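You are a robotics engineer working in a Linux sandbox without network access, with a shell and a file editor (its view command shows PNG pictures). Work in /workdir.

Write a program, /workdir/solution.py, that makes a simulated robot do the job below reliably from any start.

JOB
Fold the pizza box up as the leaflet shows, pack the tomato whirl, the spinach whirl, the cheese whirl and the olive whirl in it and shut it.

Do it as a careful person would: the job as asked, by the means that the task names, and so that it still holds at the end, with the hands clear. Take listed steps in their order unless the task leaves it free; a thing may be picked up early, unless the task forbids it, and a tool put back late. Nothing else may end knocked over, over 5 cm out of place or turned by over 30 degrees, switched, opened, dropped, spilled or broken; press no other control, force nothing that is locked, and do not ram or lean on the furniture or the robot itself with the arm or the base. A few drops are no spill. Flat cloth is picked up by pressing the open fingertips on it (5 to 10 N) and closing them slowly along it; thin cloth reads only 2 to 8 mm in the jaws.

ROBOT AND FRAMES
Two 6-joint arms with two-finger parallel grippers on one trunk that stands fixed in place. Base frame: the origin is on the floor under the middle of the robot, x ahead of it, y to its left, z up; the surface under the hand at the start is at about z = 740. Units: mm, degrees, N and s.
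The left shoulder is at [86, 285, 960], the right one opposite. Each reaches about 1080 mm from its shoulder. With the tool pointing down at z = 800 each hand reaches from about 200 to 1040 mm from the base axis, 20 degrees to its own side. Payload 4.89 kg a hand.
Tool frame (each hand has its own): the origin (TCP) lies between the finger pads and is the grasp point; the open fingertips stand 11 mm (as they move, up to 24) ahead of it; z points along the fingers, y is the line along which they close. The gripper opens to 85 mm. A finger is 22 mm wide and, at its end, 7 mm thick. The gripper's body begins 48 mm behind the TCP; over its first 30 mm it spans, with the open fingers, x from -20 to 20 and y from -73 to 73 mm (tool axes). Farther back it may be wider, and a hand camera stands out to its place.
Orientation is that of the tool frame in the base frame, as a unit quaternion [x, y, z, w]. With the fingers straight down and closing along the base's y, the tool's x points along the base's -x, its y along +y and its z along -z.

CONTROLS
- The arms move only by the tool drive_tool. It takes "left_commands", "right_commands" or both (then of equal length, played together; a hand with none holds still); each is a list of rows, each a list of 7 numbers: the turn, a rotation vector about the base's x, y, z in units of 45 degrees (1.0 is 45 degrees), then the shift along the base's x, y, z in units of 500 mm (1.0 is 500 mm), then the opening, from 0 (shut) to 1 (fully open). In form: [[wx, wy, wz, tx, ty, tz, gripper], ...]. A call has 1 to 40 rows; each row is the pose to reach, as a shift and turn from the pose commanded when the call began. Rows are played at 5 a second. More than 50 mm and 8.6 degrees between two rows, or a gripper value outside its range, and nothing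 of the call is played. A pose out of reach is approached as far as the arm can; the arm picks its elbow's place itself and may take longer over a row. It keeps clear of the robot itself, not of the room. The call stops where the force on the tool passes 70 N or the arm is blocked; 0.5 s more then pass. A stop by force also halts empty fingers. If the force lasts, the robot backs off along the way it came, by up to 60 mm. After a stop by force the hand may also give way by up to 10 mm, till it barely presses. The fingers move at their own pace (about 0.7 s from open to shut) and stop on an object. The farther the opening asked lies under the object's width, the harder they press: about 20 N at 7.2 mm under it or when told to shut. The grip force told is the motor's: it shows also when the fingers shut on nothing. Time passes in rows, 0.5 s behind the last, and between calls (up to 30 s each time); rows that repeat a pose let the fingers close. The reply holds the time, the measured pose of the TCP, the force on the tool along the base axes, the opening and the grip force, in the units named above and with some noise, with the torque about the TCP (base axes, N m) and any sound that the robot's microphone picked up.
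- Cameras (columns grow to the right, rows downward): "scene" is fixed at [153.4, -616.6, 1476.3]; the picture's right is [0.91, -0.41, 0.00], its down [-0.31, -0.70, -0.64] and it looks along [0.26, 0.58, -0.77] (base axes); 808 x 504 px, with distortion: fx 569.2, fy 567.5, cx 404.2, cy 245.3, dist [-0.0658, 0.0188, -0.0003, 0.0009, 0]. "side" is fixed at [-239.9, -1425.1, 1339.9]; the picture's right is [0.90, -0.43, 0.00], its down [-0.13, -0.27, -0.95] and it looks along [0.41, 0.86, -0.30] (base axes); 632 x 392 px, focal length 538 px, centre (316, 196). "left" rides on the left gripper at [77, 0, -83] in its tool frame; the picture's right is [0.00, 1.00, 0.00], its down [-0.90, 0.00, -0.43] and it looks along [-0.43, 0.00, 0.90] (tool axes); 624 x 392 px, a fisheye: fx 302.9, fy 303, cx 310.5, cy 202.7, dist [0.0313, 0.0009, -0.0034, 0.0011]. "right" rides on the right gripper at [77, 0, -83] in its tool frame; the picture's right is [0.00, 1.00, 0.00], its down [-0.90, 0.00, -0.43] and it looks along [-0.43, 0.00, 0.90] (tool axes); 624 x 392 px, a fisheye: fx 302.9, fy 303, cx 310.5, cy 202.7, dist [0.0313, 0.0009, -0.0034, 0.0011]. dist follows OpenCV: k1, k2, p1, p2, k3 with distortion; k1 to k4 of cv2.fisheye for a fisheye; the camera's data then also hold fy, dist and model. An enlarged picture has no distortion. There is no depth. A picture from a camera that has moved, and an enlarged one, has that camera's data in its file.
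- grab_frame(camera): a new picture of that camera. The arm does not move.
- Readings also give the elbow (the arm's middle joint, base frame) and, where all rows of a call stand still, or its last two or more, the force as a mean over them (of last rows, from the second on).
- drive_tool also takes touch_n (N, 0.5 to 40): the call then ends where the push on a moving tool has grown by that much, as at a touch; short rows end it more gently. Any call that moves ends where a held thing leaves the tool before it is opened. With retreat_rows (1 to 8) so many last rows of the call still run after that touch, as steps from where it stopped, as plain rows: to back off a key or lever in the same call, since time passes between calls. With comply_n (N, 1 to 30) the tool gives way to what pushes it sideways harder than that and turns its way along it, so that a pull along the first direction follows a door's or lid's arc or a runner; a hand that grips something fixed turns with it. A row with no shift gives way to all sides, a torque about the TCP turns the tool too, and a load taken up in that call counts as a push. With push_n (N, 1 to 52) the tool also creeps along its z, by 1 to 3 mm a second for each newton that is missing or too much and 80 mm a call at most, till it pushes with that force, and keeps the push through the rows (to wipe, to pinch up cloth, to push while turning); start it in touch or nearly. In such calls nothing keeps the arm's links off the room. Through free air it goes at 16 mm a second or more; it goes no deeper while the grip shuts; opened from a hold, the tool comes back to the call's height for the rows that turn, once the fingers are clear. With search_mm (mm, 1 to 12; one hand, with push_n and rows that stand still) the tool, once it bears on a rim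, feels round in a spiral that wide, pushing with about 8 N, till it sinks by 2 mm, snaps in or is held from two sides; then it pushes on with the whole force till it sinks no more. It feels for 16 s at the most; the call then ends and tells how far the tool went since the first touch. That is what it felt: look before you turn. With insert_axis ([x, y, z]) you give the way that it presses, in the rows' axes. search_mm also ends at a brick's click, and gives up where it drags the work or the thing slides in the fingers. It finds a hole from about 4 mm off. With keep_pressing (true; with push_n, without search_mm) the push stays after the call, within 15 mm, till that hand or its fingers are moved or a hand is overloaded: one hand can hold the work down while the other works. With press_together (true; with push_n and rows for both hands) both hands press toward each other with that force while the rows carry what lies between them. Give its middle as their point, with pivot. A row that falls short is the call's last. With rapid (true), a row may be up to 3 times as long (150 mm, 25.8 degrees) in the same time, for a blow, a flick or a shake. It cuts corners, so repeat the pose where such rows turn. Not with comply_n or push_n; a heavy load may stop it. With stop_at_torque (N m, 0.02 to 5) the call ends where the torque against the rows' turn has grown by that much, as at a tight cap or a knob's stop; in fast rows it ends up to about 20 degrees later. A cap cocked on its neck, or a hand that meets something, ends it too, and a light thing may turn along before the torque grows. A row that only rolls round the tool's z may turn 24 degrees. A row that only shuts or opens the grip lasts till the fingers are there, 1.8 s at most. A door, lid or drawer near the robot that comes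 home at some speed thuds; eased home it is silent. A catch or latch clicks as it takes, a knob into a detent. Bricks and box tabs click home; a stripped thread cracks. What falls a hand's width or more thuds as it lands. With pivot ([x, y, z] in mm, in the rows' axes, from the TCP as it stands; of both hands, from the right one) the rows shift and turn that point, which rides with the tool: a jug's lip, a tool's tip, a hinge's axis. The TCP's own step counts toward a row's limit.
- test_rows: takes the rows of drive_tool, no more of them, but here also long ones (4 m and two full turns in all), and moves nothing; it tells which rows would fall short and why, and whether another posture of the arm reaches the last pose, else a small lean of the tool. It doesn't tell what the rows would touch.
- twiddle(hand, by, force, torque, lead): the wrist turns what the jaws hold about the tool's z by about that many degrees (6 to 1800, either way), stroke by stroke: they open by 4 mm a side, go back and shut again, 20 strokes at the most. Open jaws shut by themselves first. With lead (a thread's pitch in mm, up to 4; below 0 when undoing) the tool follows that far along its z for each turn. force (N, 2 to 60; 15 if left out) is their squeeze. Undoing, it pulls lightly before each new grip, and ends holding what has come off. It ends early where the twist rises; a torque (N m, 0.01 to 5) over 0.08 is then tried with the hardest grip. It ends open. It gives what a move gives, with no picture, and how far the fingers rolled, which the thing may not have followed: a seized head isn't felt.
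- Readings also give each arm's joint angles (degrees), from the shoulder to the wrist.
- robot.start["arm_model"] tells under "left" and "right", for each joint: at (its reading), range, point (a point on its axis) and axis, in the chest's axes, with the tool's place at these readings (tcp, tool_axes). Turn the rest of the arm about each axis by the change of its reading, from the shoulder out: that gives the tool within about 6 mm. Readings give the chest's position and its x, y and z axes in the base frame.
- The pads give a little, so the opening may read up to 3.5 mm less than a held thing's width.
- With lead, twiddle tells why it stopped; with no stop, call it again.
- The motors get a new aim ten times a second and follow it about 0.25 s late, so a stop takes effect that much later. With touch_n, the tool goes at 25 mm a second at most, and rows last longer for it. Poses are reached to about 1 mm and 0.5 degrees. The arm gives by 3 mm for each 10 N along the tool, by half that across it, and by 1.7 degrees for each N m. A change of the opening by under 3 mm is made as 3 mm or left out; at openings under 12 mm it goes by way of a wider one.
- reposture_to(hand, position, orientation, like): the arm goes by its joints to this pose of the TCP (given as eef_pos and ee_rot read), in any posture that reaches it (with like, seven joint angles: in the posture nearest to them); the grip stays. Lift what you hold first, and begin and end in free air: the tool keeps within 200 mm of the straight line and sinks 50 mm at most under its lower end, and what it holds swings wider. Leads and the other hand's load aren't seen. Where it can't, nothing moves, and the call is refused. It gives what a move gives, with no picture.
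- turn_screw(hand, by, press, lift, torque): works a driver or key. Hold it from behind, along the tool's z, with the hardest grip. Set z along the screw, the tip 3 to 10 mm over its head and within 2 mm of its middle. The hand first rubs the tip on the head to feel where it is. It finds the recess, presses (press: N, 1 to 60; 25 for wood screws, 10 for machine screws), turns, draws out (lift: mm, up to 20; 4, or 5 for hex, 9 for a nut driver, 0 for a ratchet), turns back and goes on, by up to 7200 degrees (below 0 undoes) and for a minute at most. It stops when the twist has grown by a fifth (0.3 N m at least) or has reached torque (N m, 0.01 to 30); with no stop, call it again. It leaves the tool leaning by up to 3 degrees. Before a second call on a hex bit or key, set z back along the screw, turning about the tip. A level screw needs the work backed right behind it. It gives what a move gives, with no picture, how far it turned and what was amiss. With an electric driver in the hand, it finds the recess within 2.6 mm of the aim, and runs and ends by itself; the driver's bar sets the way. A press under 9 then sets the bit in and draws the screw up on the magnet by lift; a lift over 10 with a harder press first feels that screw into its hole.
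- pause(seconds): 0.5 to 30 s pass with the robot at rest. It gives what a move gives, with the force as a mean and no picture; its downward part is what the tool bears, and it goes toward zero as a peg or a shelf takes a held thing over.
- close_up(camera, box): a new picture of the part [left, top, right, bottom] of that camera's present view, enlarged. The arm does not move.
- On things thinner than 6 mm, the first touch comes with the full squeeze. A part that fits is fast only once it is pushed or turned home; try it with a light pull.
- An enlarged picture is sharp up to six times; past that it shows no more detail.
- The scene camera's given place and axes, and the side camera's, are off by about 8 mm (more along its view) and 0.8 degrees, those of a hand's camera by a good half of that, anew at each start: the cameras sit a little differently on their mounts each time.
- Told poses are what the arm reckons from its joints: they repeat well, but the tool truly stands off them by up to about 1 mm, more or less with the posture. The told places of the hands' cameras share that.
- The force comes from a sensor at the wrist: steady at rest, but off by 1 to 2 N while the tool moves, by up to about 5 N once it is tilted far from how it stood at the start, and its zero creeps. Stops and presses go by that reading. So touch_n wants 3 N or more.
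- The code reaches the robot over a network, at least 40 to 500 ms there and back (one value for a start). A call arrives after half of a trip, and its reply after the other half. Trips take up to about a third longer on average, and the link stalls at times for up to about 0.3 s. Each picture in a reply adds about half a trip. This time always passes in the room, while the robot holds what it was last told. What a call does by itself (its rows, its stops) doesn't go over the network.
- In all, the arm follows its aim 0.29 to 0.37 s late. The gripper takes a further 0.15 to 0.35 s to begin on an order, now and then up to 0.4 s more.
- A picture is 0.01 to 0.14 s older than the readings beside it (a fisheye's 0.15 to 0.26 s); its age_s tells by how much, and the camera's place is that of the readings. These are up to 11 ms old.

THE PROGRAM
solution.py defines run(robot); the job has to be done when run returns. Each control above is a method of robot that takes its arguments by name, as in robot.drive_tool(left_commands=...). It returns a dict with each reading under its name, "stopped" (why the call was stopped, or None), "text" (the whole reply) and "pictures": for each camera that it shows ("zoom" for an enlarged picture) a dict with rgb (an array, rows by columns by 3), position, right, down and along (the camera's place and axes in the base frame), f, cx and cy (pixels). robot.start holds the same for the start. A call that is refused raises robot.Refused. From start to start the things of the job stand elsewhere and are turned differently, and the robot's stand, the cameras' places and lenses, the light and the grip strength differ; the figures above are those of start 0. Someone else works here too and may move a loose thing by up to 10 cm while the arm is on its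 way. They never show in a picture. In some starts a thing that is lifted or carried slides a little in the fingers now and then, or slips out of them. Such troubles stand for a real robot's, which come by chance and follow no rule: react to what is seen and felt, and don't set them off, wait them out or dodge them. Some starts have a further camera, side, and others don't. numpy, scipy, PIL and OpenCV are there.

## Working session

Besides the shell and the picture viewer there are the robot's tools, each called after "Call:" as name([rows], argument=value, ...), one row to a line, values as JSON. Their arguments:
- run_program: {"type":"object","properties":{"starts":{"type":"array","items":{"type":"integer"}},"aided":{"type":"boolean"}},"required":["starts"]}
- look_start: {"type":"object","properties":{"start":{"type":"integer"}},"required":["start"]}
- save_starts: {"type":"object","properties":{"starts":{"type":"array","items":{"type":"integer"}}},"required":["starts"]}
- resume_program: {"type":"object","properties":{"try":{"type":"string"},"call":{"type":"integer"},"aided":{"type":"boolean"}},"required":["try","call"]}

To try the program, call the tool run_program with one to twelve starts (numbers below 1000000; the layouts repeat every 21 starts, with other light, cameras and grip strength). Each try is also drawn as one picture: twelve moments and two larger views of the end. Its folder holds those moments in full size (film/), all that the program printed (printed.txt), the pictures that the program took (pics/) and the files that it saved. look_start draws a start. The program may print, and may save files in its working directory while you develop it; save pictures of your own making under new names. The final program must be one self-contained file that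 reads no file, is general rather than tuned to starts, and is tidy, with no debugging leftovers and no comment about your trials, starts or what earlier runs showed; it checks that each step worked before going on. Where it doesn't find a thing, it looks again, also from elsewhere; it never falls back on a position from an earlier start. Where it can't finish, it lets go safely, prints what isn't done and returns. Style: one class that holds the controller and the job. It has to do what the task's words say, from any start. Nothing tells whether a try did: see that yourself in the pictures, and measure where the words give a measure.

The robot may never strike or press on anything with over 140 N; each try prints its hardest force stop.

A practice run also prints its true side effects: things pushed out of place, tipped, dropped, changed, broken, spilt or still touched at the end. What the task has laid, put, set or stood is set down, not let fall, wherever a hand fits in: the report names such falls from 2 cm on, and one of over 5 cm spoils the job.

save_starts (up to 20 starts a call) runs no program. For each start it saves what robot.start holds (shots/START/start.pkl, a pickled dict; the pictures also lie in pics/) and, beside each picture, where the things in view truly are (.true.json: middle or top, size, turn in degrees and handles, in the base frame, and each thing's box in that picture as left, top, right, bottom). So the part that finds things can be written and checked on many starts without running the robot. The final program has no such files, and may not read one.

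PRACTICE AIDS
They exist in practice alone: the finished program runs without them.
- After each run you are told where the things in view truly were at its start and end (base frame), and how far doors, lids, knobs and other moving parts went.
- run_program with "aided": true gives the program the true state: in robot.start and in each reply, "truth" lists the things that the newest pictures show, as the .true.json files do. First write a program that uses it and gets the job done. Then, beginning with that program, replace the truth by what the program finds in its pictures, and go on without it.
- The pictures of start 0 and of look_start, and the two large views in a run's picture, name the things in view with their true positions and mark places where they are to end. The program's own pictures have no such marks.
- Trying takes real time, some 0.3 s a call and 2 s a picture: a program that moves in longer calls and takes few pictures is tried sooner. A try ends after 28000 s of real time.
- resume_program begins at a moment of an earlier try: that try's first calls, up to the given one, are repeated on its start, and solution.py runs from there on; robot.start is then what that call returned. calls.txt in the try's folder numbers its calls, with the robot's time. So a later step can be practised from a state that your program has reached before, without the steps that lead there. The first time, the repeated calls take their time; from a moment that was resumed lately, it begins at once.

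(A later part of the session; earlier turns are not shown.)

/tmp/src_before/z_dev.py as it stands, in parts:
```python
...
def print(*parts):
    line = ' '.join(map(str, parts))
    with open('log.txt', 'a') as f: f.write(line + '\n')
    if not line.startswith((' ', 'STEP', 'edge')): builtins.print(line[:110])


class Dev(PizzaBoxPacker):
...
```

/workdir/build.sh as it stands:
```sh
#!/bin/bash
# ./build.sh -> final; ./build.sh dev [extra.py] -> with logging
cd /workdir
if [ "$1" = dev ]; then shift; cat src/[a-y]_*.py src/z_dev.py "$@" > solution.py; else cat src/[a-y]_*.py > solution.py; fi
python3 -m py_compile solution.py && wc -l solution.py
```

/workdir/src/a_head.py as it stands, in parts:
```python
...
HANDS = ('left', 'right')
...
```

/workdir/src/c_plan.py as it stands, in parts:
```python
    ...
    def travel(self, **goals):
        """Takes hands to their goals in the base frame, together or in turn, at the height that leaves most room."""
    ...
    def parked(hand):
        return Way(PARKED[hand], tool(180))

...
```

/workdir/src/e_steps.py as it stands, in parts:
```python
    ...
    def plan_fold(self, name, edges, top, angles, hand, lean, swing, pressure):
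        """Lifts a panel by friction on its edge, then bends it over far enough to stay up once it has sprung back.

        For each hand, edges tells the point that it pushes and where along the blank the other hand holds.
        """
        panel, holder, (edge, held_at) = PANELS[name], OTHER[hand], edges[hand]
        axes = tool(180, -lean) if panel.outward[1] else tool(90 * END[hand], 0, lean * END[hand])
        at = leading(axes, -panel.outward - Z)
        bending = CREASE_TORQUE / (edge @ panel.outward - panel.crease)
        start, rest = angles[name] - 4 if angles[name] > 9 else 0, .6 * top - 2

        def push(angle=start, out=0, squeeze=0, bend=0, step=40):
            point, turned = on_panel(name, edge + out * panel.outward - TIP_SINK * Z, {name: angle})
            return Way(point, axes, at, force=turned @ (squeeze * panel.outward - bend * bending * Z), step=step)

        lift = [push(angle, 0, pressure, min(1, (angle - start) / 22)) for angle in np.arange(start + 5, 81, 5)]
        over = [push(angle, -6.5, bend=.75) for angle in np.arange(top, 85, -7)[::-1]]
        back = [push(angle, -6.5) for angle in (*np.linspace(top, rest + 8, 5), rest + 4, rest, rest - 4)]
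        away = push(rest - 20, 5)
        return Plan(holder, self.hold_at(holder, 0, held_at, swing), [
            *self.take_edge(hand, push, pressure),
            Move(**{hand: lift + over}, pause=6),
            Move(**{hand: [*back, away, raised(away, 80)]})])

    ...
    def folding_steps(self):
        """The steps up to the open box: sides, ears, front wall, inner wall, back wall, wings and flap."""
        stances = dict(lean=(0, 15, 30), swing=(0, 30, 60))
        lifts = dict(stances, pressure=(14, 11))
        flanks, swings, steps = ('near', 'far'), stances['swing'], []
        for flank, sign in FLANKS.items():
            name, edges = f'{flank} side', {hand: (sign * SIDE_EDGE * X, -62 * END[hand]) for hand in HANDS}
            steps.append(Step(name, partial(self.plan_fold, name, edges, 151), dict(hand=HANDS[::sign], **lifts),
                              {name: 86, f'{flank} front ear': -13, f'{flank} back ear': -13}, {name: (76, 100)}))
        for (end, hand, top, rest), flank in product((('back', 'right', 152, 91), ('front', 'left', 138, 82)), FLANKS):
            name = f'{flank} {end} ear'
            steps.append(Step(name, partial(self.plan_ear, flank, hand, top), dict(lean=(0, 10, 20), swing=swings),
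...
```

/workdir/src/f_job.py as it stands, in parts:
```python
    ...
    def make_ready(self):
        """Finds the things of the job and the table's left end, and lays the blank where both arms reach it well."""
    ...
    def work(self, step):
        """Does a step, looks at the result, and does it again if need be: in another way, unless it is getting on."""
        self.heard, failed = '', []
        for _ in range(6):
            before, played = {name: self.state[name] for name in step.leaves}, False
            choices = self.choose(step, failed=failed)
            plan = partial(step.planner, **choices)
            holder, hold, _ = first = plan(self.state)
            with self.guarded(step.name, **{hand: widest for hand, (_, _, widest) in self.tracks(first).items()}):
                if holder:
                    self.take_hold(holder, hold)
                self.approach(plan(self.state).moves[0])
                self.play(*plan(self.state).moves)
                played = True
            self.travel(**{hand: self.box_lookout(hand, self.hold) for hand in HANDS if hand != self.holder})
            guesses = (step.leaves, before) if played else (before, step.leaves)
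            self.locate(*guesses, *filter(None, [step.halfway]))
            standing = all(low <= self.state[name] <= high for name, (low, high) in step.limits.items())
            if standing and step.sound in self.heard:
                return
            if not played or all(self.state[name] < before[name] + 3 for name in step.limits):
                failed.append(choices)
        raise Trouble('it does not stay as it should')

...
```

```bash
cd /workdir && for r in runs/068*; do echo $r; grep -E '^ T|TROUBLE' $r/log.txt | cut -c1-170 | head -12; done; cat src/d_vision.py
```

```text
runs/068_start423
 T near_wing right 0 18 0 -0.4 0.8 0.6 17.3 3.5 19.1 -1.5 16.2 0.1
 T near_wing right 0 14 0 -0.1 0.3 0.4 14.2 3.0 14.7 -2.0 18.9 0.2
 T near_wing right 0 11 0 -0.2 -0.1 0.3 12.7 2.0 11.6 -2.8 18.8 0.1
 T near_wing right 0 18 0.6 -0.3 0.5 -0.1 18.2 1.1 17.2 1.2 22.8 0.1
 T near_wing right 0 14 0.6 -0.2 0.4 0.5 13.4 1.5 12.2 -0.9 22.7 0.2
 T near_wing right 0 11 0.6 -0.3 0.0 0.2 10.9 1.5 7.6 -2.9 22.1 0.3
 T near_wing right 0 18 1.2 0.0 1.2 0.3 16.7 0.7 16.8 1.6 25.1 0.3
 T near_wing right 0 14 1.2 0.0 0.9 0.7 13.0 0.2 11.3 -1.2 24.5 0.3
 T near_wing right 0 11 1.2 -0.3 0.4 -0.2 12.7 1.4 8.6 -1.6 23.2 0.3
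 T far_wing right 0 18 0 -0.1 0.8 1.1 16.3 0.8 18.4 0.2 18.0 0.1
 T far_wing right 0 14 0 -0.1 0.2 0.8 17.1 1.1 14.3 -1.3 20.4 0.3
 T far_wing right 0 11 0 -0.2 0.3 0.9 11.2 0.7 10.6 -1.6 21.5 0.3
runs/068_start428
 T near_wing right 0 18 0 0.0 2.3 0.8 15.2 0.5 17.8 0.3 17.9 0.1
 T near_wing right 0 14 0 0.0 1.6 0.9 11.8 0.8 14.6 -1.6 20.0 0.2
 T near_wing right 0 11 0 0.0 1.7 0.6 7.9 1.2 9.7 -2.0 21.9 0.1
 T near_wing right 0 18 0.6 -0.1 2.8 1.4 14.4 1.5 16.9 2.4 24.3 0.2
 T near_wing right 0 14 0.6 0.1 2.2 0.9 9.9 1.2 12.8 0.0 24.7 0.2
 T near_wing right 0 11 0.6 0.2 2.2 1.2 6.4 0.5 9.7 -1.5 24.6 0.3
 T near_wing right 0 18 1.2 0.1 3.0 1.7 14.2 1.7 17.2 2.9 26.6 0.2
 T near_wing right 0 14 1.2 0.1 2.7 1.2 9.6 1.4 12.4 0.5 26.1 0.3
 T near_wing right 0 11 1.2 0.1 -2.2 1.2 20.4 3.3 8.9 -1.2 26.0 0.2
 T far_wing right 0 18 0 0.2 -1.0 1.4 20.5 0.9 18.8 0.7 18.4 0.1
 T far_wing right 0 14 0 0.2 -1.4 1.5 17.7 2.1 14.2 -0.8 20.1 0.2
 T far_wing right 0 11 0 0.2 -1.8 1.8 16.0 1.7 9.5 -2.4 21.3 0.2
runs/068_start431
 T near_wing left 30 18 0 -0.3 1.7 0.7 15.7 2.2 15.8 -0.2 18.1 0.1
 T near_wing left 30 14 0 -0.4 1.1 0.7 14.4 1.8 12.6 -1.1 20.1 0.2
 T near_wing left 30 11 0 -0.3 1.1 0.6 9.4 2.3 8.8 -2.0 22.1 0.2
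 T near_wing left 30 18 0.6 -0.6 1.5 1.1 16.7 2.9 14.4 0.2 24.5 0.2
 T near_wing left 30 14 0.6 -0.2 1.7 0.9 10.4 1.0 12.6 0.1 25.5 0.2
 T near_wing left 30 11 0.6 -0.4 1.3 1.2 9.1 1.2 9.2 -1.4 25.2 0.2
 T near_wing left 30 18 1.2 -0.4 1.9 1.0 15.2 2.0 15.3 1.4 25.7 0.2
 T near_wing left 30 14 1.2 -0.3 1.5 1.2 10.4 2.2 10.8 0.1 26.3 0.2
 T near_wing left 30 11 1.2 -0.5 1.7 1.2 8.3 0.9 9.3 -0.5 25.2 0.2
 T far_wing right 0 18 0 -0.2 0.8 0.6 16.5 -0.3 17.4 -0.5 18.3 0.2
 T far_wing right 0 14 0 -0.0 -0.3 0.6 15.2 0.8 12.1 -2.3 20.0 0.3
 T far_wing right 0 11 0 -0.1 0.1 0.8 11.7 1.5 8.9 -3.3 21.0 0.3
runs/068_start630
 T near_wing left 0 18 0 -1.1 1.3 0.9 15.6 -0.1 17.3 -0.4 19.1 0.1
 T near_wing left 0 14 0 -0.9 0.5 0.6 13.3 0.8 12.3 -1.4 22.0 0.2
 T near_wing left 0 11 0 -0.7 0.6 0.6 9.9 1.0 10.5 -2.3 22.3 0.2
 T near_wing left 0 18 0.6 -0.8 1.3 0.9 18.7 2.0 17.5 1.8 24.6 0.2
 T near_wing left 0 14 0.6 -0.9 -3.4 1.0 24.6 3.7 12.8 0.2 25.8 0.2
 T near_wing left 0 11 0.6 -0.8 -3.6 0.5 19.9 3.1 0.4 -0.2 7.8 0.2
 T near_wing left 0 18 1.2 -0.8 2.3 1.4 15.1 1.4 17.1 2.1 26.7 0.2
 T near_wing left 0 14 1.2 -0.8 -3.0 0.6 23.2 3.5 12.8 0.8 26.1 0.2
 T near_wing left 0 11 1.2 -0.8 2.0 1.1 9.1 0.8 11.0 -0.6 25.5 0.2
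 T far_wing right 0 18 0 0.1 1.5 0.8 18.4 1.3 19.4 1.0 19.2 0.0
 T far_wing right 0 14 0 0.2 0.7 0.5 15.0 2.8 13.3 -1.2 20.9 0.1
 T far_wing right 0 11 0 0.3 0.6 0.3 12.1 1.7 12.0 -1.2 21.2 0.1
runs/068_start637
 T near_wing left 30 18 0 0.0 2.2 0.7 15.3 0.5 1.1 0.2 0.2 0.1
 T near_wing left 30 14 0 -0.1 1.4 0.9 11.6 0.2 11.8 -2.2 17.7 0.1
 T near_wing left 30 11 0 0.0 1.1 0.4 10.0 1.0 8.7 -2.2 17.8 0.2
 T near_wing left 30 18 0.6 -0.2 1.4 1.0 16.1 0.9 16.0 -1.3 21.8 0.1
 T near_wing left 30 14 0.6 -0.1 1.4 0.7 12.6 1.7 12.1 -1.2 23.1 0.1
 T near_wing left 30 11 0.6 -0.3 1.7 1.1 8.4 0.6 11.1 -2.0 23.2 0.1
 T near_wing left 30 18 1.2 0.0 1.7 1.5 15.8 1.4 16.2 1.1 24.7 0.2
 T near_wing left 30 14 1.2 -0.2 1.7 0.9 10.7 0.8 11.8 -1.3 25.8 0.2
 T near_wing left 30 11 1.2 -0.2 1.7 1.4 9.8 -0.2 9.4 -1.4 25.8 0.2
 T far_wing right 0 18 0 -0.5 0.7 0.4 16.6 3.0 19.1 0.2 15.8 0.1
 T far_wing right 0 14 0 -0.2 0.5 0.3 13.6 1.6 15.2 -1.1 18.0 0.2
 T far_wing right 0 11 0 -0.3 -0.5 0.1 13.6 1.8 11.3 -2.0 18.4 0.1
runs/068_start643
 T near_wing right 0 18 0 -0.1 1.9 0.6 16.0 0.9 18.5 0.3 18.6 0.1
 T near_wing right 0 14 0 0.0 0.9 0.6 14.3 0.3 11.1 -2.3 22.4 0.2
 T near_wing right 0 11 0 -0.2 0.8 0.5 10.9 1.2 12.5 -1.3 20.8 0.2
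 T near_wing right 0 18 0.6 -0.0 2.0 0.8 16.7 1.9 16.4 1.6 25.0 0.2
 T near_wing right 0 14 0.6 0.0 1.8 1.6 12.0 1.8 11.9 -1.0 24.8 0.3
 T near_wing right 0 11 0.6 0.1 -3.4 0.1 21.4 3.4 -0.0 -0.6 8.1 0.2
 T near_wing right 0 18 1.2 0.1 2.7 1.4 14.5 1.1 17.0 2.0 26.2 0.3
 T near_wing right 0 14 1.2 -0.1 2.2 1.2 11.3 1.0 12.3 -0.1 25.5 0.5
 T near_wing right 0 11 1.2 0.0 2.1 0.9 8.8 0.6 10.3 -0.8 25.4 0.4
 T far_wing right 0 18 0 -0.2 0.1 1.3 19.1 0.9 17.5 -0.3 18.0 0.1
 T far_wing right 0 14 0 -0.1 -0.5 1.0 16.5 1.2 14.2 -1.8 19.2 0.2
 T far_wing right 0 11 0 -0.0 -1.2 1.7 14.8 1.5 10.9 -2.2 19.3 0.3

    # ---------------------------------------------------------------- the box in the pictures

    @staticmethod
    def sample_rims(spacing=5.):
        """Points round every panel of the flat blank, and the panel that each belongs to."""
        points, owners = [], []
        for index, panel in enumerate(PANELS.values()):
            corners = np.array([(x, y, 0.) for x, y in panel.outline])
            for a, b in zip(corners, np.roll(corners, -1, 0)):
                count = int(np.ceil(np.linalg.norm(b - a) / spacing))
                points += list(np.linspace(a, b, count, endpoint=False))
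                owners += [index] * count
        return np.array(points), np.array(owners)

    def rim_points(self, state):
        """The rim points on the card's two faces, in the base frame. If the lid is held flat, the rest tips up."""
        angles = {**state, 'floor': state['back wall'] if self.hold and self.hold.point[1] < -LID else 0}
        frames = [panel_frame(name, angles) for name in PANELS]
        axes, shifts = (np.array(part)[self.rim_panel] for part in zip(*frames))
        outer = np.einsum('nij,nj->ni', axes, self.rim) + shifts
        box_axes, origin = self.box_frame([state[name] for name in PLACE])
        return origin + np.stack([outer, outer + CARD * axes[..., 2]]) @ box_axes.T

    @staticmethod
    def camera_pose(camera, data, state):
        """A camera's place and axes, corrected for how it sits on its mount."""
        mount = np.array([state[camera, i] for i in range(6)])
        axes = np.array([data['right'], data['down'], data['along']], float).T
        return data['position'] + axes @ mount[:3], axes @ turn(mount[3:])

    def project(self, view, points, state=None):
        data = view.data
        position, axes = self.camera_pose(view.camera, data, state or self.state)
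        x, y, z = np.moveaxis((points - position) @ axes, -1, 0)
        k = data.get('dist', np.zeros(5))
        if data.get('model') == 'fisheye':
            radius = np.hypot(x, y) + 1e-9
            angle = np.minimum(np.arctan2(radius, z), 1.7)
            scale = angle * np.polyval([*k[3::-1], 1], angle ** 2) / radius
            a, b = x * scale, y * scale
        else:
            a, b = np.clip([x, y] / np.maximum(z, 1), -1.5, 1.5)
            square = a * a + b * b
            scale = np.polyval([k[4], k[1], k[0], 1], square)
            a, b = (a * scale + 2 * k[2] * a * b + k[3] * (square + 2 * a * a),
                    b * scale + 2 * k[3] * a * b + k[2] * (square + 2 * b * b))
        return np.stack([data['f'] * a + data['cx'], data.get('fy', data['f']) * b + data['cy']], -1)

    @staticmethod
    def sample(image, pixels, outside=0.):
        return map_coordinates(image, [pixels[..., 1], pixels[..., 0]], order=1, cval=outside)

    @staticmethod
    def colour_cast(colours):
        """The colour in which a camera shows the grey table, which fills most of its first picture."""
        tint = np.log(colours[:, 0] / colours[:, 2])
        grey = colours[np.abs(tint - np.percentile(tint, 40)) < .04]
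        return np.median(grey / grey[:, 1:2], 0)

    def make_view(self, camera, data):
        """Marks how much like card each pixel's colour is, and which pixels the arms leave free."""
        rgb = cv2.GaussianBlur(data['rgb'].astype(np.float32), (0, 0), .6) + 4
        dark = rgb.max(2) < .3 * np.percentile(rgb.max(2), 90)
        rgb /= self.white.setdefault(camera, self.colour_cast(rgb[~dark]))
        tint = np.log(rgb[..., 0] / rgb[..., 2])
        card = np.clip(tint / CARD_TINT, 0, 1)
        seen = (~dark | (cv2.blur(card, (5, 5)) > .6)).astype(np.uint8)
        view = View(camera, data, rgb, tint, card, seen)
        position, axes = self.camera_pose(camera, data, self.state)
        ring = np.linspace(0, 360, 16, endpoint=False)[:, None]
        for hand in HANDS:
            tcp, tool_axes = self.pose(hand)
            whirl = [(tcp + 12 * tool_axes[:, 2], 33)] if self.holds_whirl(hand) else []
            for centre, radius in (*zip(*self.balls(hand, tcp, tool_axes, self.reading[hand + '_opening'])), *whirl):
                ray = centre - position
                if ray @ axes[:, 2] > radius:
                    right = unit(np.cross(axes[:, 1], ray))
                    circle = centre + (radius + 2) * (cos(ring) * right + sin(ring) * np.cross(unit(ray), right))
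                    cv2.fillPoly(seen, [self.project(view, circle).astype(np.int32)], 0)
        return view._replace(seen=seen.astype(np.float32))

    def look(self, cameras=HANDS):
        self.views = [self.make_view(camera, self.call('grab_frame', camera=camera)['pictures'][camera])
                      for camera in cameras]
        return self.views

    def cover(self, view, pixels):
        """The pixels that the box covers, given where its rim points lie in the picture."""
        mask = np.zeros(view.card.shape, np.uint8)
        for face in np.round(pixels * 8).astype(np.int32):
            for outline in np.split(face, np.flatnonzero(np.diff(self.rim_panel)) + 1):
                cv2.fillPoly(mask, [outline], 1, shift=3)
        return mask

    def search(self, views, **choices):
        """Takes into the state those of the choices with which the box best covers the card in the pictures."""
        votes = [(2 * view.card - 1) * view.seen * ((view.data['position'][2] - TABLE) / view.data['f']) ** 2
                 for view in views]

        def merit(state):
            points = self.rim_points(state)[1:]
            covered = sum(cv2.sumElems(cv2.copyTo(vote, self.cover(view, self.project(view, points, state))))[0]
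                          for view, vote in zip(views, votes))
            return covered - 4 * sum(abs(state[name] - self.state[name]) for name in choices)

        states = ({**self.state, **dict(zip(choices, values))} for values in product(*choices.values()))
        self.state = max(states, key=merit)

    def find_edges(self, view, points, reach):
        """Pairs the rim points on the box's silhouette with the card's edges, looked for up to reach pixels away."""
        def line(offsets):
            return pixels[face, index][:, None] + np.asarray(offsets)[:, None] * normal[:, None]

        pixels = self.project(view, points)
        mask = self.cover(view, pixels).astype(np.float32)
        ahead, behind = np.roll(pixels[0], -1, 0) - pixels[0], pixels[0] - np.roll(pixels[0], 1, 0)
        straight = np.flatnonzero((dot(unit(ahead), unit(behind)) > .95) & (length(ahead) > 1)
                                  & (length(points[0] - view.data['position']) > 118))
        normal = unit(ahead + behind)[straight] @ [[0, 1], [-1, 0]]
        index, normal = np.tile(straight, 2), np.vstack([normal, -normal])
        face = (dot(pixels[1, index] - pixels[0, index], normal) > 0).astype(int)
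        free = ((self.sample(mask, line([2, 4, 6])).max(1) < .3)
                & (self.sample(view.seen, line([-5, -2, 2, 5])).min(1) > .9))
        index, normal, face = index[free], normal[free], face[free]
        offsets = np.arange(-reach - 4, reach + 5)
        card, seen = self.sample(view.card, line(offsets)), self.sample(view.seen, line(offsets))
        windows = sliding_window_view(card, 9, 1)
        steps = windows[..., :4].mean(2) - windows[..., 5:].mean(2)
        steps *= sliding_window_view(seen, 9, 1).min(2) > .9
        best = np.argmax(steps - .15 * np.abs(offsets[4:-4]) / reach, 1)
        rows = np.arange(len(best))
        inside, outside = windows[rows, best, :2].mean(1), windows[rows, best, 7:].mean(1)
        share = (windows[rows, best, 2:7] - outside[:, None]) / np.maximum(inside - outside, .3)[:, None]
        miss = offsets[4:-4][best] + share.sum(1) - 2.5
        return face, index, normal, dot(pixels[face, index], normal) + miss, steps[rows, best] > .55

    def fit(self, views, leeway):
        """Fits the named parts of the state, each within its leeway, to the card's edges; returns the share found."""
        def misses(state, edges):
            moved = self.rim_points(state)
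            return state['blur'] + np.concatenate([dot(self.project(view, moved[face, index], state), normal) - target
                                                   for view, (face, index, normal, target, _) in zip(views, edges)])

        leeway = {'blur': .5, **leeway}
        names, spread = list(leeway), np.array(list(leeway.values()))
        before = np.array([self.state[name] for name in names])
        for reach in (14, 10, 7, 5, 4, 3, 3):
            points = self.rim_points(self.state)
            edges = [self.find_edges(view, points, reach) for view in views]
            miss, found = misses(self.state, edges), np.concatenate([edge[4] for edge in edges])
            slopes = np.array([misses({**self.state, name: self.state[name] + .01}, edges) - miss
                               for name in names]).T / .01
            offset = np.array([self.state[name] for name in names]) - before
            change = np.zeros(len(names))
            for _ in range(4):
                weight = found / (1 + ((miss + slopes @ change) / (reach / 4)) ** 2) / 4
                variance = np.linalg.inv(slopes.T * weight @ slopes + np.diag(spread ** -2.))
                change = -variance @ (slopes.T @ (weight * miss) + offset / spread ** 2)
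            self.state.update({name: self.state[name] + step for name, step in zip(names, change)})
        return (found & (np.abs(miss) < 2.5)).sum() / (len(miss) + 10)
```

```bash
cd /workdir && sed -i 's/before\[name\] + 3 for/before[name] + 2 for/' src/f_job.py && cat > dev/k17.py <<'EOF'
def go_on(job):
    job.work(job.steps['near side'])
    print('done')
EOF
./res.sh dev/k17.py 069_start630:212
```

```text
1495 solution.py
```

Call:
resume_program(try="069_start630", call=212, aided=true)

```text
start 630: the program ran to its end; ended at 577 s after 47 calls; force stops 0; side effects: pizza box is still touched; picture: runs/072_start630/film.png
truly, at the start (base frame, mm): pizza box middle [422.0, -52.0, 741.0], turned 170.0 degrees; tomato whirl middle [551.0, 178.0, 761.0], turned -112.0 degrees; pizza box inside top [422.0, -54.0, 743.0], turned 170.0 degrees; spinach whirl middle [583.0, 257.0, 761.0], turned -42.0 degrees; cheese whirl middle [468.0, 211.0, 761.0], turned 28.0 degrees; olive whirl middle [500.0, 291.0, 761.0], turned 98.0 degrees; pizza box left side middle [526.0, -71.0, 741.0], turned to 0.0 degrees (shut 90.0, open 0.0); pizza box left back ear middle [506.0, -180.0, 741.0], turned to 0.0 degrees (shut 90.0, open 0.0); pizza box back wall middle [402.0, -161.0, 741.0], turned to -0.0 degrees (shut 90.0, open 0.0); box leaflet middle [753.0, 11.0, 873.0], turned -91.0 degrees; pizza box left front ear middle [546.0, 39.0, 741.0], turned to -0.0 degrees (shut 90.0, open 0.0); pizza box left lid wing middle [477.0, -285.0, 741.0], turned to 0.0 degrees (shut 90.0, open 0.0); pizza box lid middle [383.0, -265.0, 741.0], turned to -0.0 degrees (shut 90.0, open 0.0); pizza box front wall middle [442.0, 57.0, 741.0], turned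 to -0.0 degrees (shut 90.0, open 0.0); pizza box wall top middle [447.0, 83.0, 741.0], turned to -0.0 degrees (shut 90.0, open 0.0); pizza box right side middle [318.0, -33.0, 741.0], turned to 0.0 degrees (shut 90.0, open 0.0)
truly, at the end (base frame, mm): pizza box middle [416.0, -67.0, 741.0], turned 178.0 degrees; tomato whirl middle [551.0, 178.0, 761.0], turned -112.0 degrees; pizza box inside top [415.0, -69.0, 743.0], turned 178.0 degrees; spinach whirl middle [583.0, 257.0, 761.0], turned -42.0 degrees; cheese whirl middle [468.0, 211.0, 761.0], turned 28.0 degrees; olive whirl middle [500.0, 291.0, 761.0], turned 98.0 degrees; pizza box front wall middle [419.0, 43.0, 742.0], turned to 0.2 degrees (shut 90.0, open 0.0); pizza box wall top middle [420.0, 71.0, 742.0], turned to 0.3 degrees (shut 90.0, open 0.0); pizza box right front ear middle [330.0, 47.0, 765.0], turned to -12.6 degrees (shut 90.0, open 0.0); pizza box right side middle [332.0, -65.0, 766.0], turned to 86.1 degrees (shut 90.0, open 0.0); pizza box inner wall middle [421.0, 98.0, 742.0], turned to -0.0 degrees (shut 90.0, open 0.0); pizza box left front ear middle [525.0, 41.0, 742.0], turned to -0.0 degrees (shut 90.0, open 0.0); pizza box left side middle [521.0, -71.0, 742.0], turned to 0.9 degrees (shut 90.0, open 0.0); pizza box lid middle [408.0, -284.0, 742.0], turned to -0.1 degrees (shut 90.0, open 0.0); pizza box right back ear middle [323.0, -174.0, 765.0], turned to -12.5 degrees (shut 90.0, open 0.0); pizza box back wall middle [412.0, -178.0, 742.0], turned to 0.1 degrees (shut 90.0, open 0.0)
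truly, parts that move: pizza box left side turns from 90 (shut) to 0 (open) degrees: 0 at the start, 0 to 1 on the way, 0.9 at the end; pizza box left back ear turns from 90 (shut) to 0 (open) degrees: 0 at the start, 0 to 0.5 on the way, 0.5 at the end; pizza box back wall turns from 90 (shut) to 0 (open) degrees: -0 at the start, -0 to 0.4 on the way, 0.1 at the end; pizza box left front ear turns from 90 (shut) to 0 (open) degrees: -0 at the start, -0 to -0 on the way, -0 at the end; pizza box left lid wing turns from 90 (shut) to 0 (open) degrees: 0 at the start, 0 to 1.3 on the way, 1.2 at the end; pizza box lid turns from 90 (shut) to 0 (open) degrees: -0 at the start, -0.4 to -0 on the way, -0.1 at the end; pizza box front wall turns from 90 (shut) to 0 (open) degrees: -0 at the start, -0 to 0.2 on the way, 0.2 at the end; pizza box wall top turns from 90 (shut) to 0 (open) degrees: -0 at the start, -0 to 0.3 on the way, 0.3 at the end
near side: the right hand does not feel what it should
near side: the left hand does not feel what it should
done
```

```bash
cd /workdir && cut -c1-200 runs/072_start630/log.txt
```

```text
STEP near side #212 hand=right lean=0 swing=0 pressure=14 t0
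  #214 r [ 1.4 -0.7  0. ] [ 0.8 -1.5  2.3]  [ 0.9  0.2 -0.1]
  #215 r [ 7.3 -0.4  3.4] [-2.3  0.3  4.1]  [ 0.9  0.2 -0.1]
near side: the right hand does not feel what it should
 fit#219 0.96 [416.3 -67.2  -1.9] err [ 0.9  0.2 -0.2] nbe=-4/? t479
STEP near side #219 hand=left lean=15 swing=30 pressure=11 t479
 fit#222 0.97 [414.6 -66.5  -1.7] err [-0.   0.1  0. ] ns=-2/0 t484
  #223 r [ 1.5 -0.6  0.8] [ 0.8 -0.1  1. ]  [-0.   0.1  0. ]
  #224 r [ 1.9 -0.3  1.4] [ 1.  -0.4  1.4]  [-0.   0.1  0. ]
  #225 r [ 0.5 -0.3  0.2] [-1.8 -0.1 49.8]  [-0.  -0.1  0. ]
 fit#227 0.95 [414.9 -66.5  -1.6] err [ 0.3 -0.1  0.1] fw=0/1 ns=-2/0 nbe=1/0 t491
  #229 l [ 0.3  0.5 -0.5] [-0.1  0.4  3.7]  [ 0.3 -0.1  0.1]
  #230 l [0.6 0.3 0.3] [-12.6   0.5   1. ]  [ 0.3 -0.1  0.1]
  #232 l [ 0.5  0.5 -1.4] [-0.7  0.3 -0.7] ns=7 [0.3 0.1 0.1]
  #233 l [ 0.4 -0.1  0.7] [-0.5  0.4 -1.3]  [0.3 0.1 0.1]
 fit#236 0.95 [414.9 -66.7  -1.7] err [ 0.3 -0.1  0. ] ns=5/7 nbe=2/0 t520
STEP near side #236 hand=left lean=15 swing=30 pressure=11 t520
  #238 l [ 0.4  0.7 -0.7] [-1.1  1.8  2.5]  [ 0.3 -0.1  0. ]
  #239 l [-3.8  1.1  0.8] [-24.1   2.5   2.2]  [-0.9 -0.1  0.2]
near side: the left hand does not feel what it should
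 fit#243 0.95 [416.2 -66.7  -2.2] err [ 0.   0.1 -0.1] ns=6/9 nbe=2/0 t536
STEP near side #243 hand=right lean=30 swing=0 pressure=14 t536
 fit#246 0.97 [415.5 -67.1  -2.2] err [ 0.7  0.1 -0.1] ns=10/9 t541
  #247 l [ 0.6  0.6 -0.2] [-0.4  0.7 -1.2]  [ 0.7  0.1 -0.1]
  #248 l [0.7 0.3 0.2] [-0.5  0.8 -0.7]  [ 0.7  0.1 -0.1]
  #249 l [-0.5  1.3 -0.3] [-2.8  0.7 46.5]  [ 0.7  0.1 -0.1]
 fit#251 0.94 [416.1 -67.   -2.3] err [ 1.3  0.2 -0.3] ns=10/9 nfe=-1/0 t549
  #253 r [ 0.6 -0.5  1. ] [-14.1   1.    2. ]  [ 1.1  0.2 -0.3]
  #255 r [ 0.5 -0.6  2.1] [-4.  -0.2  7.3] ns=147 nfe=-28 nbe=-28 [ 0.7  0.4 -0.6]
  #256 r [ 1.6 -0.4  1.2] [ 1.3  0.2 -1.4] ns=86 nfe=-13 nbe=-12 [ 0.7  0.4 -0.6]
 fit#259 0.89 [416.6 -66.9  -2.1] err [ 1.   0.5 -0.4] ns=86/86 nfe=-16/-13 nbe=-12/-12 t576
 fit#259 0.89 [416.5 -66.9  -2.1] err [ 0.9  0.5 -0.4] ns=86/86 nfe=-13/-13 nbe=-12/-12 t576
done
```

```bash
cd /workdir && for r in runs/06[357]_*; do grep -B1 'STEP far wing' $r/log.txt | grep fit | head -1 | grep -oE ' (fw|nw)=[-0-9]+/[-0-9?]+' | tail -n +2 | tr '\n' ' '; echo -n '|'; done; echo; sed -i 's/pressure=(14, 11)/pressure=(15, 18, 13)/' src/e_steps.py && cat > dev/k18.py <<'EOF'
def run(robot):
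    job = Dev(robot)
    job.make_ready()
    steps = {s.name: s for s in job.folding_steps()}
    for name in ('far side', 'near side', 'far wing', 'near wing', 'flap'):
        try:
            job.work(steps[name])
        except Trouble as t:
            print('GAVE UP', name, t)
    job.travel(**{hand: job.parked(hand) for hand in HANDS})
EOF
./build.sh dev dev/k18.py
```

```text
 fw=8/?  nw=1/? | fw=8/?  nw=-3/? | fw=-2/?  nw=2/? | fw=-1/? | nw=17/? | nw=1/? | fw=-1/?  nw=17/? | nw=17/? || fw=-1/?  nw=17/? | nw=17/? | fw=9/? | fw=9/? | nw=18/? | fw=9/?  nw=-3/? | fw=8/?  nw=-4/? | nw=17/? | fw=12/?  nw=-1/? | fw=-1/? | nw=15/? | fw=11/? | nw=19/? | nw=20/? | nw=2/? | fw=11/?  nw=-2/? | fw=-1/? |
1478 solution.py
```

```bash
cd /workdir && for r in runs/06[357]_*; do for w in far near; do grep -A8 "STEP $w wing" $r/log.txt | grep fit | head -2 | grep -oE " ${w:0:1}w=[-0-9]+/[-0-9?]+" | grep -v '=[89][0-9]/' | tr '\n' ' '; done; echo -n '|'; done; echo
```

```text
 fw=11/12  fw=13/12  nw=1/1 | fw=9/10  fw=10/10  nw=49/47 | nw=46/45 | nw=45/44 | nw=46/46 | nw=48/46 | nw=46/46 | nw=45/45 | nw=48/46  nw=48/46 | nw=46/46 | nw=47/46 | fw=11/12  fw=12/12  nw=1/1 | fw=12/12  fw=13/12  nw=2/1 | fw=1/0  nw=57/57 | fw=10/11  fw=11/11  nw=56/55 | fw=8/9  fw=10/9  nw=55/54 | nw=56/54 | fw=12/13  fw=13/13 | nw=54/54  nw=54/54 | nw=56/55 | fw=11/13  fw=11/13  nw=2/0 | nw=57/56 | nw=56/55 | nw=55/54 | fw=13/12  fw=12/12 | fw=-1/0  nw=56/55 |
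```

```bash
cd /workdir && python3 - <<'EOF'
def sub(path, a, b):
    s = open(path).read(); assert s.count(a) == 1, (path, a, s.count(a)); open(path, 'w').write(s.replace(a, b))
sub('src/e_steps.py', "start, rest = angles[name] - 4 if angles[name] > 9 else 0, .6 * top - 2", "start, rest = max(0, angles[name] - 4), .6 * top - 2")
EOF
./build.sh dev dev/k18.py
```

```text
1478 solution.py
```

Call:
run_program(starts=[637,643,630,420,423,428,431,9,16,435,438,425], aided=true)

```text
start 637: the program ran to its end; ended at 343 s after 143 calls; force stops 0; side effects: none; picture: runs/073_start637/film.png
truly, at the start (base frame, mm): pizza box middle [703.0, -395.0, 741.0], turned 155.0 degrees; tomato whirl middle [935.0, -159.0, 761.0], turned -77.0 degrees; pizza box inside top [702.0, -396.0, 743.0], turned 155.0 degrees; spinach whirl middle [915.0, -75.0, 761.0], turned -7.0 degrees; cheese whirl middle [847.0, -180.0, 761.0], turned 63.0 degrees; olive whirl middle [827.0, -96.0, 761.0], turned 133.0 degrees; pizza box right back ear middle [560.0, -449.0, 741.0], turned to 0.0 degrees (shut 90.0, open 0.0); pizza box right side middle [607.0, -349.0, 741.0], turned to 0.0 degrees (shut 90.0, open 0.0); pizza box back wall middle [655.0, -495.0, 741.0], turned to -0.0 degrees (shut 90.0, open 0.0); pizza box right lid wing middle [522.0, -552.0, 741.0], turned to 0.0 degrees (shut 90.0, open 0.0); pizza box lid middle [610.0, -590.0, 741.0], turned to 0.0 degrees (shut 90.0, open 0.0); pizza box right front ear middle [655.0, -248.0, 741.0], turned to -0.0 degrees (shut 90.0, open 0.0); pizza box left back ear middle [751.0, -539.0, 741.0], turned to 0.0 degrees (shut 90.0, open 0.0); pizza box left side middle [798.0, -440.0, 741.0],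 turned to 0.0 degrees (shut 90.0, open 0.0); pizza box front wall middle [750.0, -294.0, 741.0], turned to -0.0 degrees (shut 90.0, open 0.0); pizza box left lid wing middle [695.0, -634.0, 741.0], turned to 0.0 degrees (shut 90.0, open 0.0)
truly, at the end (base frame, mm): pizza box middle [577.0, -287.0, 742.0], turned 148.0 degrees; tomato whirl middle [935.0, -159.0, 761.0], turned -77.0 degrees; pizza box inside top [576.0, -288.0, 743.0], turned 148.0 degrees; spinach whirl middle [915.0, -75.0, 761.0], turned -7.0 degrees; cheese whirl middle [847.0, -180.0, 761.0], turned 63.0 degrees; olive whirl middle [827.0, -96.0, 761.0], turned 133.0 degrees; pizza box right back ear middle [443.0, -332.0, 765.0], turned to -13.2 degrees (shut 90.0, open 0.0); pizza box right side middle [506.0, -243.0, 766.0], turned to 86.0 degrees (shut 90.0, open 0.0); pizza box right lid wing middle [386.0, -426.0, 757.0], turned to 54.5 degrees (shut 90.0, open 0.0); pizza box back wall middle [518.0, -381.0, 742.0], turned to -0.0 degrees (shut 90.0, open 0.0); pizza box lid middle [462.0, -470.0, 741.0], turned to 0.0 degrees (shut 90.0, open 0.0); pizza box left back ear middle [594.0, -427.0, 765.0], turned to -11.6 degrees (shut 90.0, open 0.0); pizza box lid flap middle [419.0, -539.0, 761.0], turned to 90.4 degrees (shut 90.0, open 0.0); pizza box left side middle [648.0, -331.0, 766.0], turned to 85.2 degrees (shut 90.0, open 0.0); pizza box left lid wing middle [535.0, -519.0, 757.0], turned to 54.3 degrees (shut 90.0, open 0.0); pizza box right front ear middle [560.0, -145.0, 765.0], turned to -13.2 degrees (shut 90.0, open 0.0)
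truly, parts that move: pizza box right back ear turns from 90 (shut) to 0 (open) degrees: 0 at the start, -29.7 to 0 on the way, -13.2 at the end; pizza box right side turns from 90 (shut) to 0 (open) degrees: 0 at the start, 0 to 147.2 on the way, 86 at the end; pizza box back wall turns from 90 (shut) to 0 (open) degrees: -0 at the start, -0.3 to 0.1 on the way, -0 at the end; pizza box right lid wing turns from 90 (shut) to 0 (open) degrees: 0 at the start, 0 to 100 on the way, 54.5 at the end; pizza box lid turns from 90 (shut) to 0 (open) degrees: 0 at the start, -0.1 to 0.3 on the way, 0 at the end; pizza box right front ear turns from 90 (shut) to 0 (open) degrees: -0 at the start, -29.8 to 0.2 on the way, -13.2 at the end; pizza box left back ear turns from 90 (shut) to 0 (open) degrees: 0 at the start, -27.6 to 0 on the way, -11.6 at the end; pizza box left side turns from 90 (shut) to 0 (open) degrees: 0 at the start, 0 to 146.1 on the way, 85.2 at the end

start 643: the program ran to its end; ended at 260 s after 99 calls; force stops 0; side effects: none; picture: runs/073_start643/film.png
truly, at the start (base frame, mm): pizza box middle [784.0, 66.0, 741.0], turned -178.0 degrees; tomato whirl middle [792.0, 393.0, 761.0], turned -64.0 degrees; pizza box inside top [784.0, 65.0, 743.0], turned -178.0 degrees; spinach whirl middle [754.0, 470.0, 761.0], turned 6.0 degrees; cheese whirl middle [712.0, 353.0, 761.0], turned 76.0 degrees; olive whirl middle [673.0, 430.0, 761.0], turned 146.0 degrees; pizza box right back ear middle [681.0, -47.0, 741.0], turned to 0.0 degrees (shut 90.0, open 0.0); pizza box right side middle [678.0, 63.0, 741.0], turned to 0.0 degrees (shut 90.0, open 0.0); pizza box right lid wing middle [695.0, -156.0, 741.0], turned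 to 0.0 degrees (shut 90.0, open 0.0); pizza box back wall middle [787.0, -44.0, 741.0], turned to -0.0 degrees (shut 90.0, open 0.0); pizza box right front ear middle [675.0, 176.0, 741.0], turned to -0.0 degrees (shut 90.0, open 0.0); pizza box lid middle [790.0, -150.0, 741.0], turned to 0.0 degrees (shut 90.0, open 0.0); cooling board middle [733.0, 411.0, 745.0], turned -64.0 degrees; pizza box front wall middle [780.0, 177.0, 741.0], turned to -0.0 degrees (shut 90.0, open 0.0); pizza box lid flap middle [793.0, -251.0, 741.0], turned to 0.0 degrees (shut 90.0, open 0.0); pizza box wall top middle [779.0, 205.0, 741.0], turned to -0.0 degrees (shut 90.0, open 0.0)
truly, at the end (base frame, mm): pizza box middle [713.0, 67.0, 742.0], turned -180.0 degrees; tomato whirl middle [792.0, 393.0, 761.0], turned -64.0 degrees; pizza box inside top [713.0, 65.0, 743.0], turned -180.0 degrees; spinach whirl middle [754.0, 470.0, 761.0], turned 6.0 degrees; cheese whirl middle [712.0, 353.0, 761.0], turned 76.0 degrees; olive whirl middle [673.0, 430.0, 761.0], turned 146.0 degrees; pizza box right front ear middle [624.0, 179.0, 765.0], turned to -10.8 degrees (shut 90.0, open 0.0); pizza box right lid wing middle [627.0, -153.0, 756.0], turned to 53.7 degrees (shut 90.0, open 0.0); pizza box lid flap middle [715.0, -230.0, 761.0], turned to 91.2 degrees (shut 90.0, open 0.0); pizza box inner wall middle [712.0, 232.0, 742.0], turned to -0.0 degrees (shut 90.0, open 0.0); pizza box right side middle [630.0, 67.0, 766.0], turned to 85.0 degrees (shut 90.0, open 0.0); pizza box wall top middle [713.0, 205.0, 742.0], turned to 0.4 degrees (shut 90.0, open 0.0); cooling board middle [733.0, 411.0, 745.0], turned -64.0 degrees; pizza box front wall middle [713.0, 178.0, 742.0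], turned to 0.1 degrees (shut 90.0, open 0.0); pizza box right back ear middle [625.0, -43.0, 765.0], turned to -10.8 degrees (shut 90.0, open 0.0)
truly, parts that move: pizza box right back ear turns from 90 (shut) to 0 (open) degrees: 0 at the start, -26 to 0.2 on the way, -10.8 at the end; pizza box right side turns from 90 (shut) to 0 (open) degrees: 0 at the start, 0 to 145.5 on the way, 85 at the end; pizza box right lid wing turns from 90 (shut) to 0 (open) degrees: 0 at the start, 0 to 102.4 on the way, 53.7 at the end; pizza box back wall turns from 90 (shut) to 0 (open) degrees: -0 at the start, -0.3 to 0.3 on the way, -0.2 at the end; pizza box right front ear turns from 90 (shut) to 0 (open) degrees: -0 at the start, -26 to 0.1 on the way, -10.8 at the end; pizza box lid turns from 90 (shut) to 0 (open) degrees: 0 at the start, -0.3 to 0.3 on the way, 0.3 at the end; pizza box front wall turns from 90 (shut) to 0 (open) degrees: -0 at the start, -0 to 0.1 on the way, 0.1 at the end; pizza box lid flap turns from 90 (shut) to 0 (open) degrees: 0 at the start, 0 to 154.9 on the way, 91.2 at the end

start 630: the program ran to its end; ended at 292 s after 113 calls; force stops 0; side effects: none; picture: runs/073_start630/film.png
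truly, at the start (base frame, mm): pizza box middle [422.0, -52.0, 741.0], turned 170.0 degrees; tomato whirl middle [551.0, 178.0, 761.0], turned -112.0 degrees; pizza box inside top [422.0, -54.0, 743.0], turned 170.0 degrees; spinach whirl middle [583.0, 257.0, 761.0], turned -42.0 degrees; cheese whirl middle [468.0, 211.0, 761.0], turned 28.0 degrees; olive whirl middle [500.0, 291.0, 761.0], turned 98.0 degrees; pizza box left side middle [526.0, -71.0, 741.0], turned to 0.0 degrees (shut 90.0, open 0.0); pizza box left back ear middle [506.0, -180.0, 741.0], turned to 0.0 degrees (shut 90.0, open 0.0); pizza box back wall middle [402.0, -161.0, 741.0], turned to -0.0 degrees (shut 90.0, open 0.0); box leaflet middle [753.0, 11.0, 873.0], turned -91.0 degrees; pizza box left front ear middle [546.0, 39.0, 741.0], turned to -0.0 degrees (shut 90.0, open 0.0); pizza box left lid wing middle [477.0, -285.0, 741.0], turned to 0.0 degrees (shut 90.0, open 0.0); pizza box lid middle [383.0, -265.0, 741.0], turned to -0.0 degrees (shut 90.0, open 0.0); pizza box front wall middle [442.0, 57.0, 741.0], turned to -0.0 degrees (shut 90.0, open 0.0); pizza box wall top middle [447.0, 83.0, 741.0], turned to -0.0 degrees (shut 90.0, open 0.0); pizza box right side middle [318.0, -33.0, 741.0], turned to 0.0 degrees (shut 90.0, open 0.0)
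truly, at the end (base frame, mm): pizza box middle [406.0, -65.0, 742.0], turned 180.0 degrees; tomato whirl middle [551.0, 178.0, 761.0], turned -112.0 degrees; pizza box inside top [406.0, -67.0, 743.0], turned 180.0 degrees; spinach whirl middle [583.0, 257.0, 761.0], turned -42.0 degrees; cheese whirl middle [468.0, 211.0, 761.0], turned 28.0 degrees; olive whirl middle [500.0, 291.0, 761.0], turned 98.0 degrees; pizza box lid flap middle [404.0, -363.0, 761.0], turned to 90.9 degrees (shut 90.0, open 0.0); pizza box left lid wing middle [492.0, -285.0, 756.0], turned to 53.7 degrees (shut 90.0, open 0.0); pizza box lid middle [404.0, -282.0, 741.0], turned to 0.1 degrees (shut 90.0, open 0.0); pizza box right lid wing middle [316.0, -284.0, 756.0], turned to 53.4 degrees (shut 90.0, open 0.0); pizza box left back ear middle [494.0, -176.0, 765.0], turned to -12.2 degrees (shut 90.0, open 0.0); cooling board middle [525.0, 234.0, 745.0], turned -112.0 degrees; pizza box right back ear middle [316.0, -174.0, 765.0], turned to -13.5 degrees (shut 90.0, open 0.0); pizza box back wall middle [405.0, -176.0, 742.0], turned to -0.1 degrees (shut 90.0, open 0.0); pizza box inner wall middle [407.0, 100.0, 742.0], turned to -0.0 degrees (shut 90.0, open 0.0); pizza box left side middle [489.0, -66.0, 766.0], turned to 85.8 degrees (shut 90.0, open 0.0)
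truly, parts that move: pizza box left side turns from 90 (shut) to 0 (open) degrees: 0 at the start, 0 to 146.5 on the way, 85.8 at the end; pizza box left back ear turns from 90 (shut) to 0 (open) degrees: 0 at the start, -27.9 to 0.2 on the way, -12.2 at the end; pizza box back wall turns from 90 (shut) to 0 (open) degrees: -0 at the start, -0.2 to 0.4 on the way, -0.1 at the end; pizza box left front ear turns from 90 (shut) to 0 (open) degrees: -0 at the start, -27.9 to 0.1 on the way, -12.2 at the end; pizza box left lid wing turns from 90 (shut) to 0 (open) degrees: 0 at the start, 0 to 101.2 on the way, 53.7 at the end; pizza box lid turns from 90 (shut) to 0 (open) degrees: -0 at the start, -0.4 to 0.3 on the way, 0.1 at the end; pizza box front wall turns from 90 (shut) to 0 (open) degrees: -0 at the start, -0 to 0.1 on the way, 0 at the end; pizza box wall top turns from 90 (shut) to 0 (open) degrees: -0 at the start, -0 to 0.5 on the way, 0.4 at the end

start 420: the program ran to its end; ended at 280 s after 113 calls; force stops 0; side effects: none; picture: runs/073_start420/film.png
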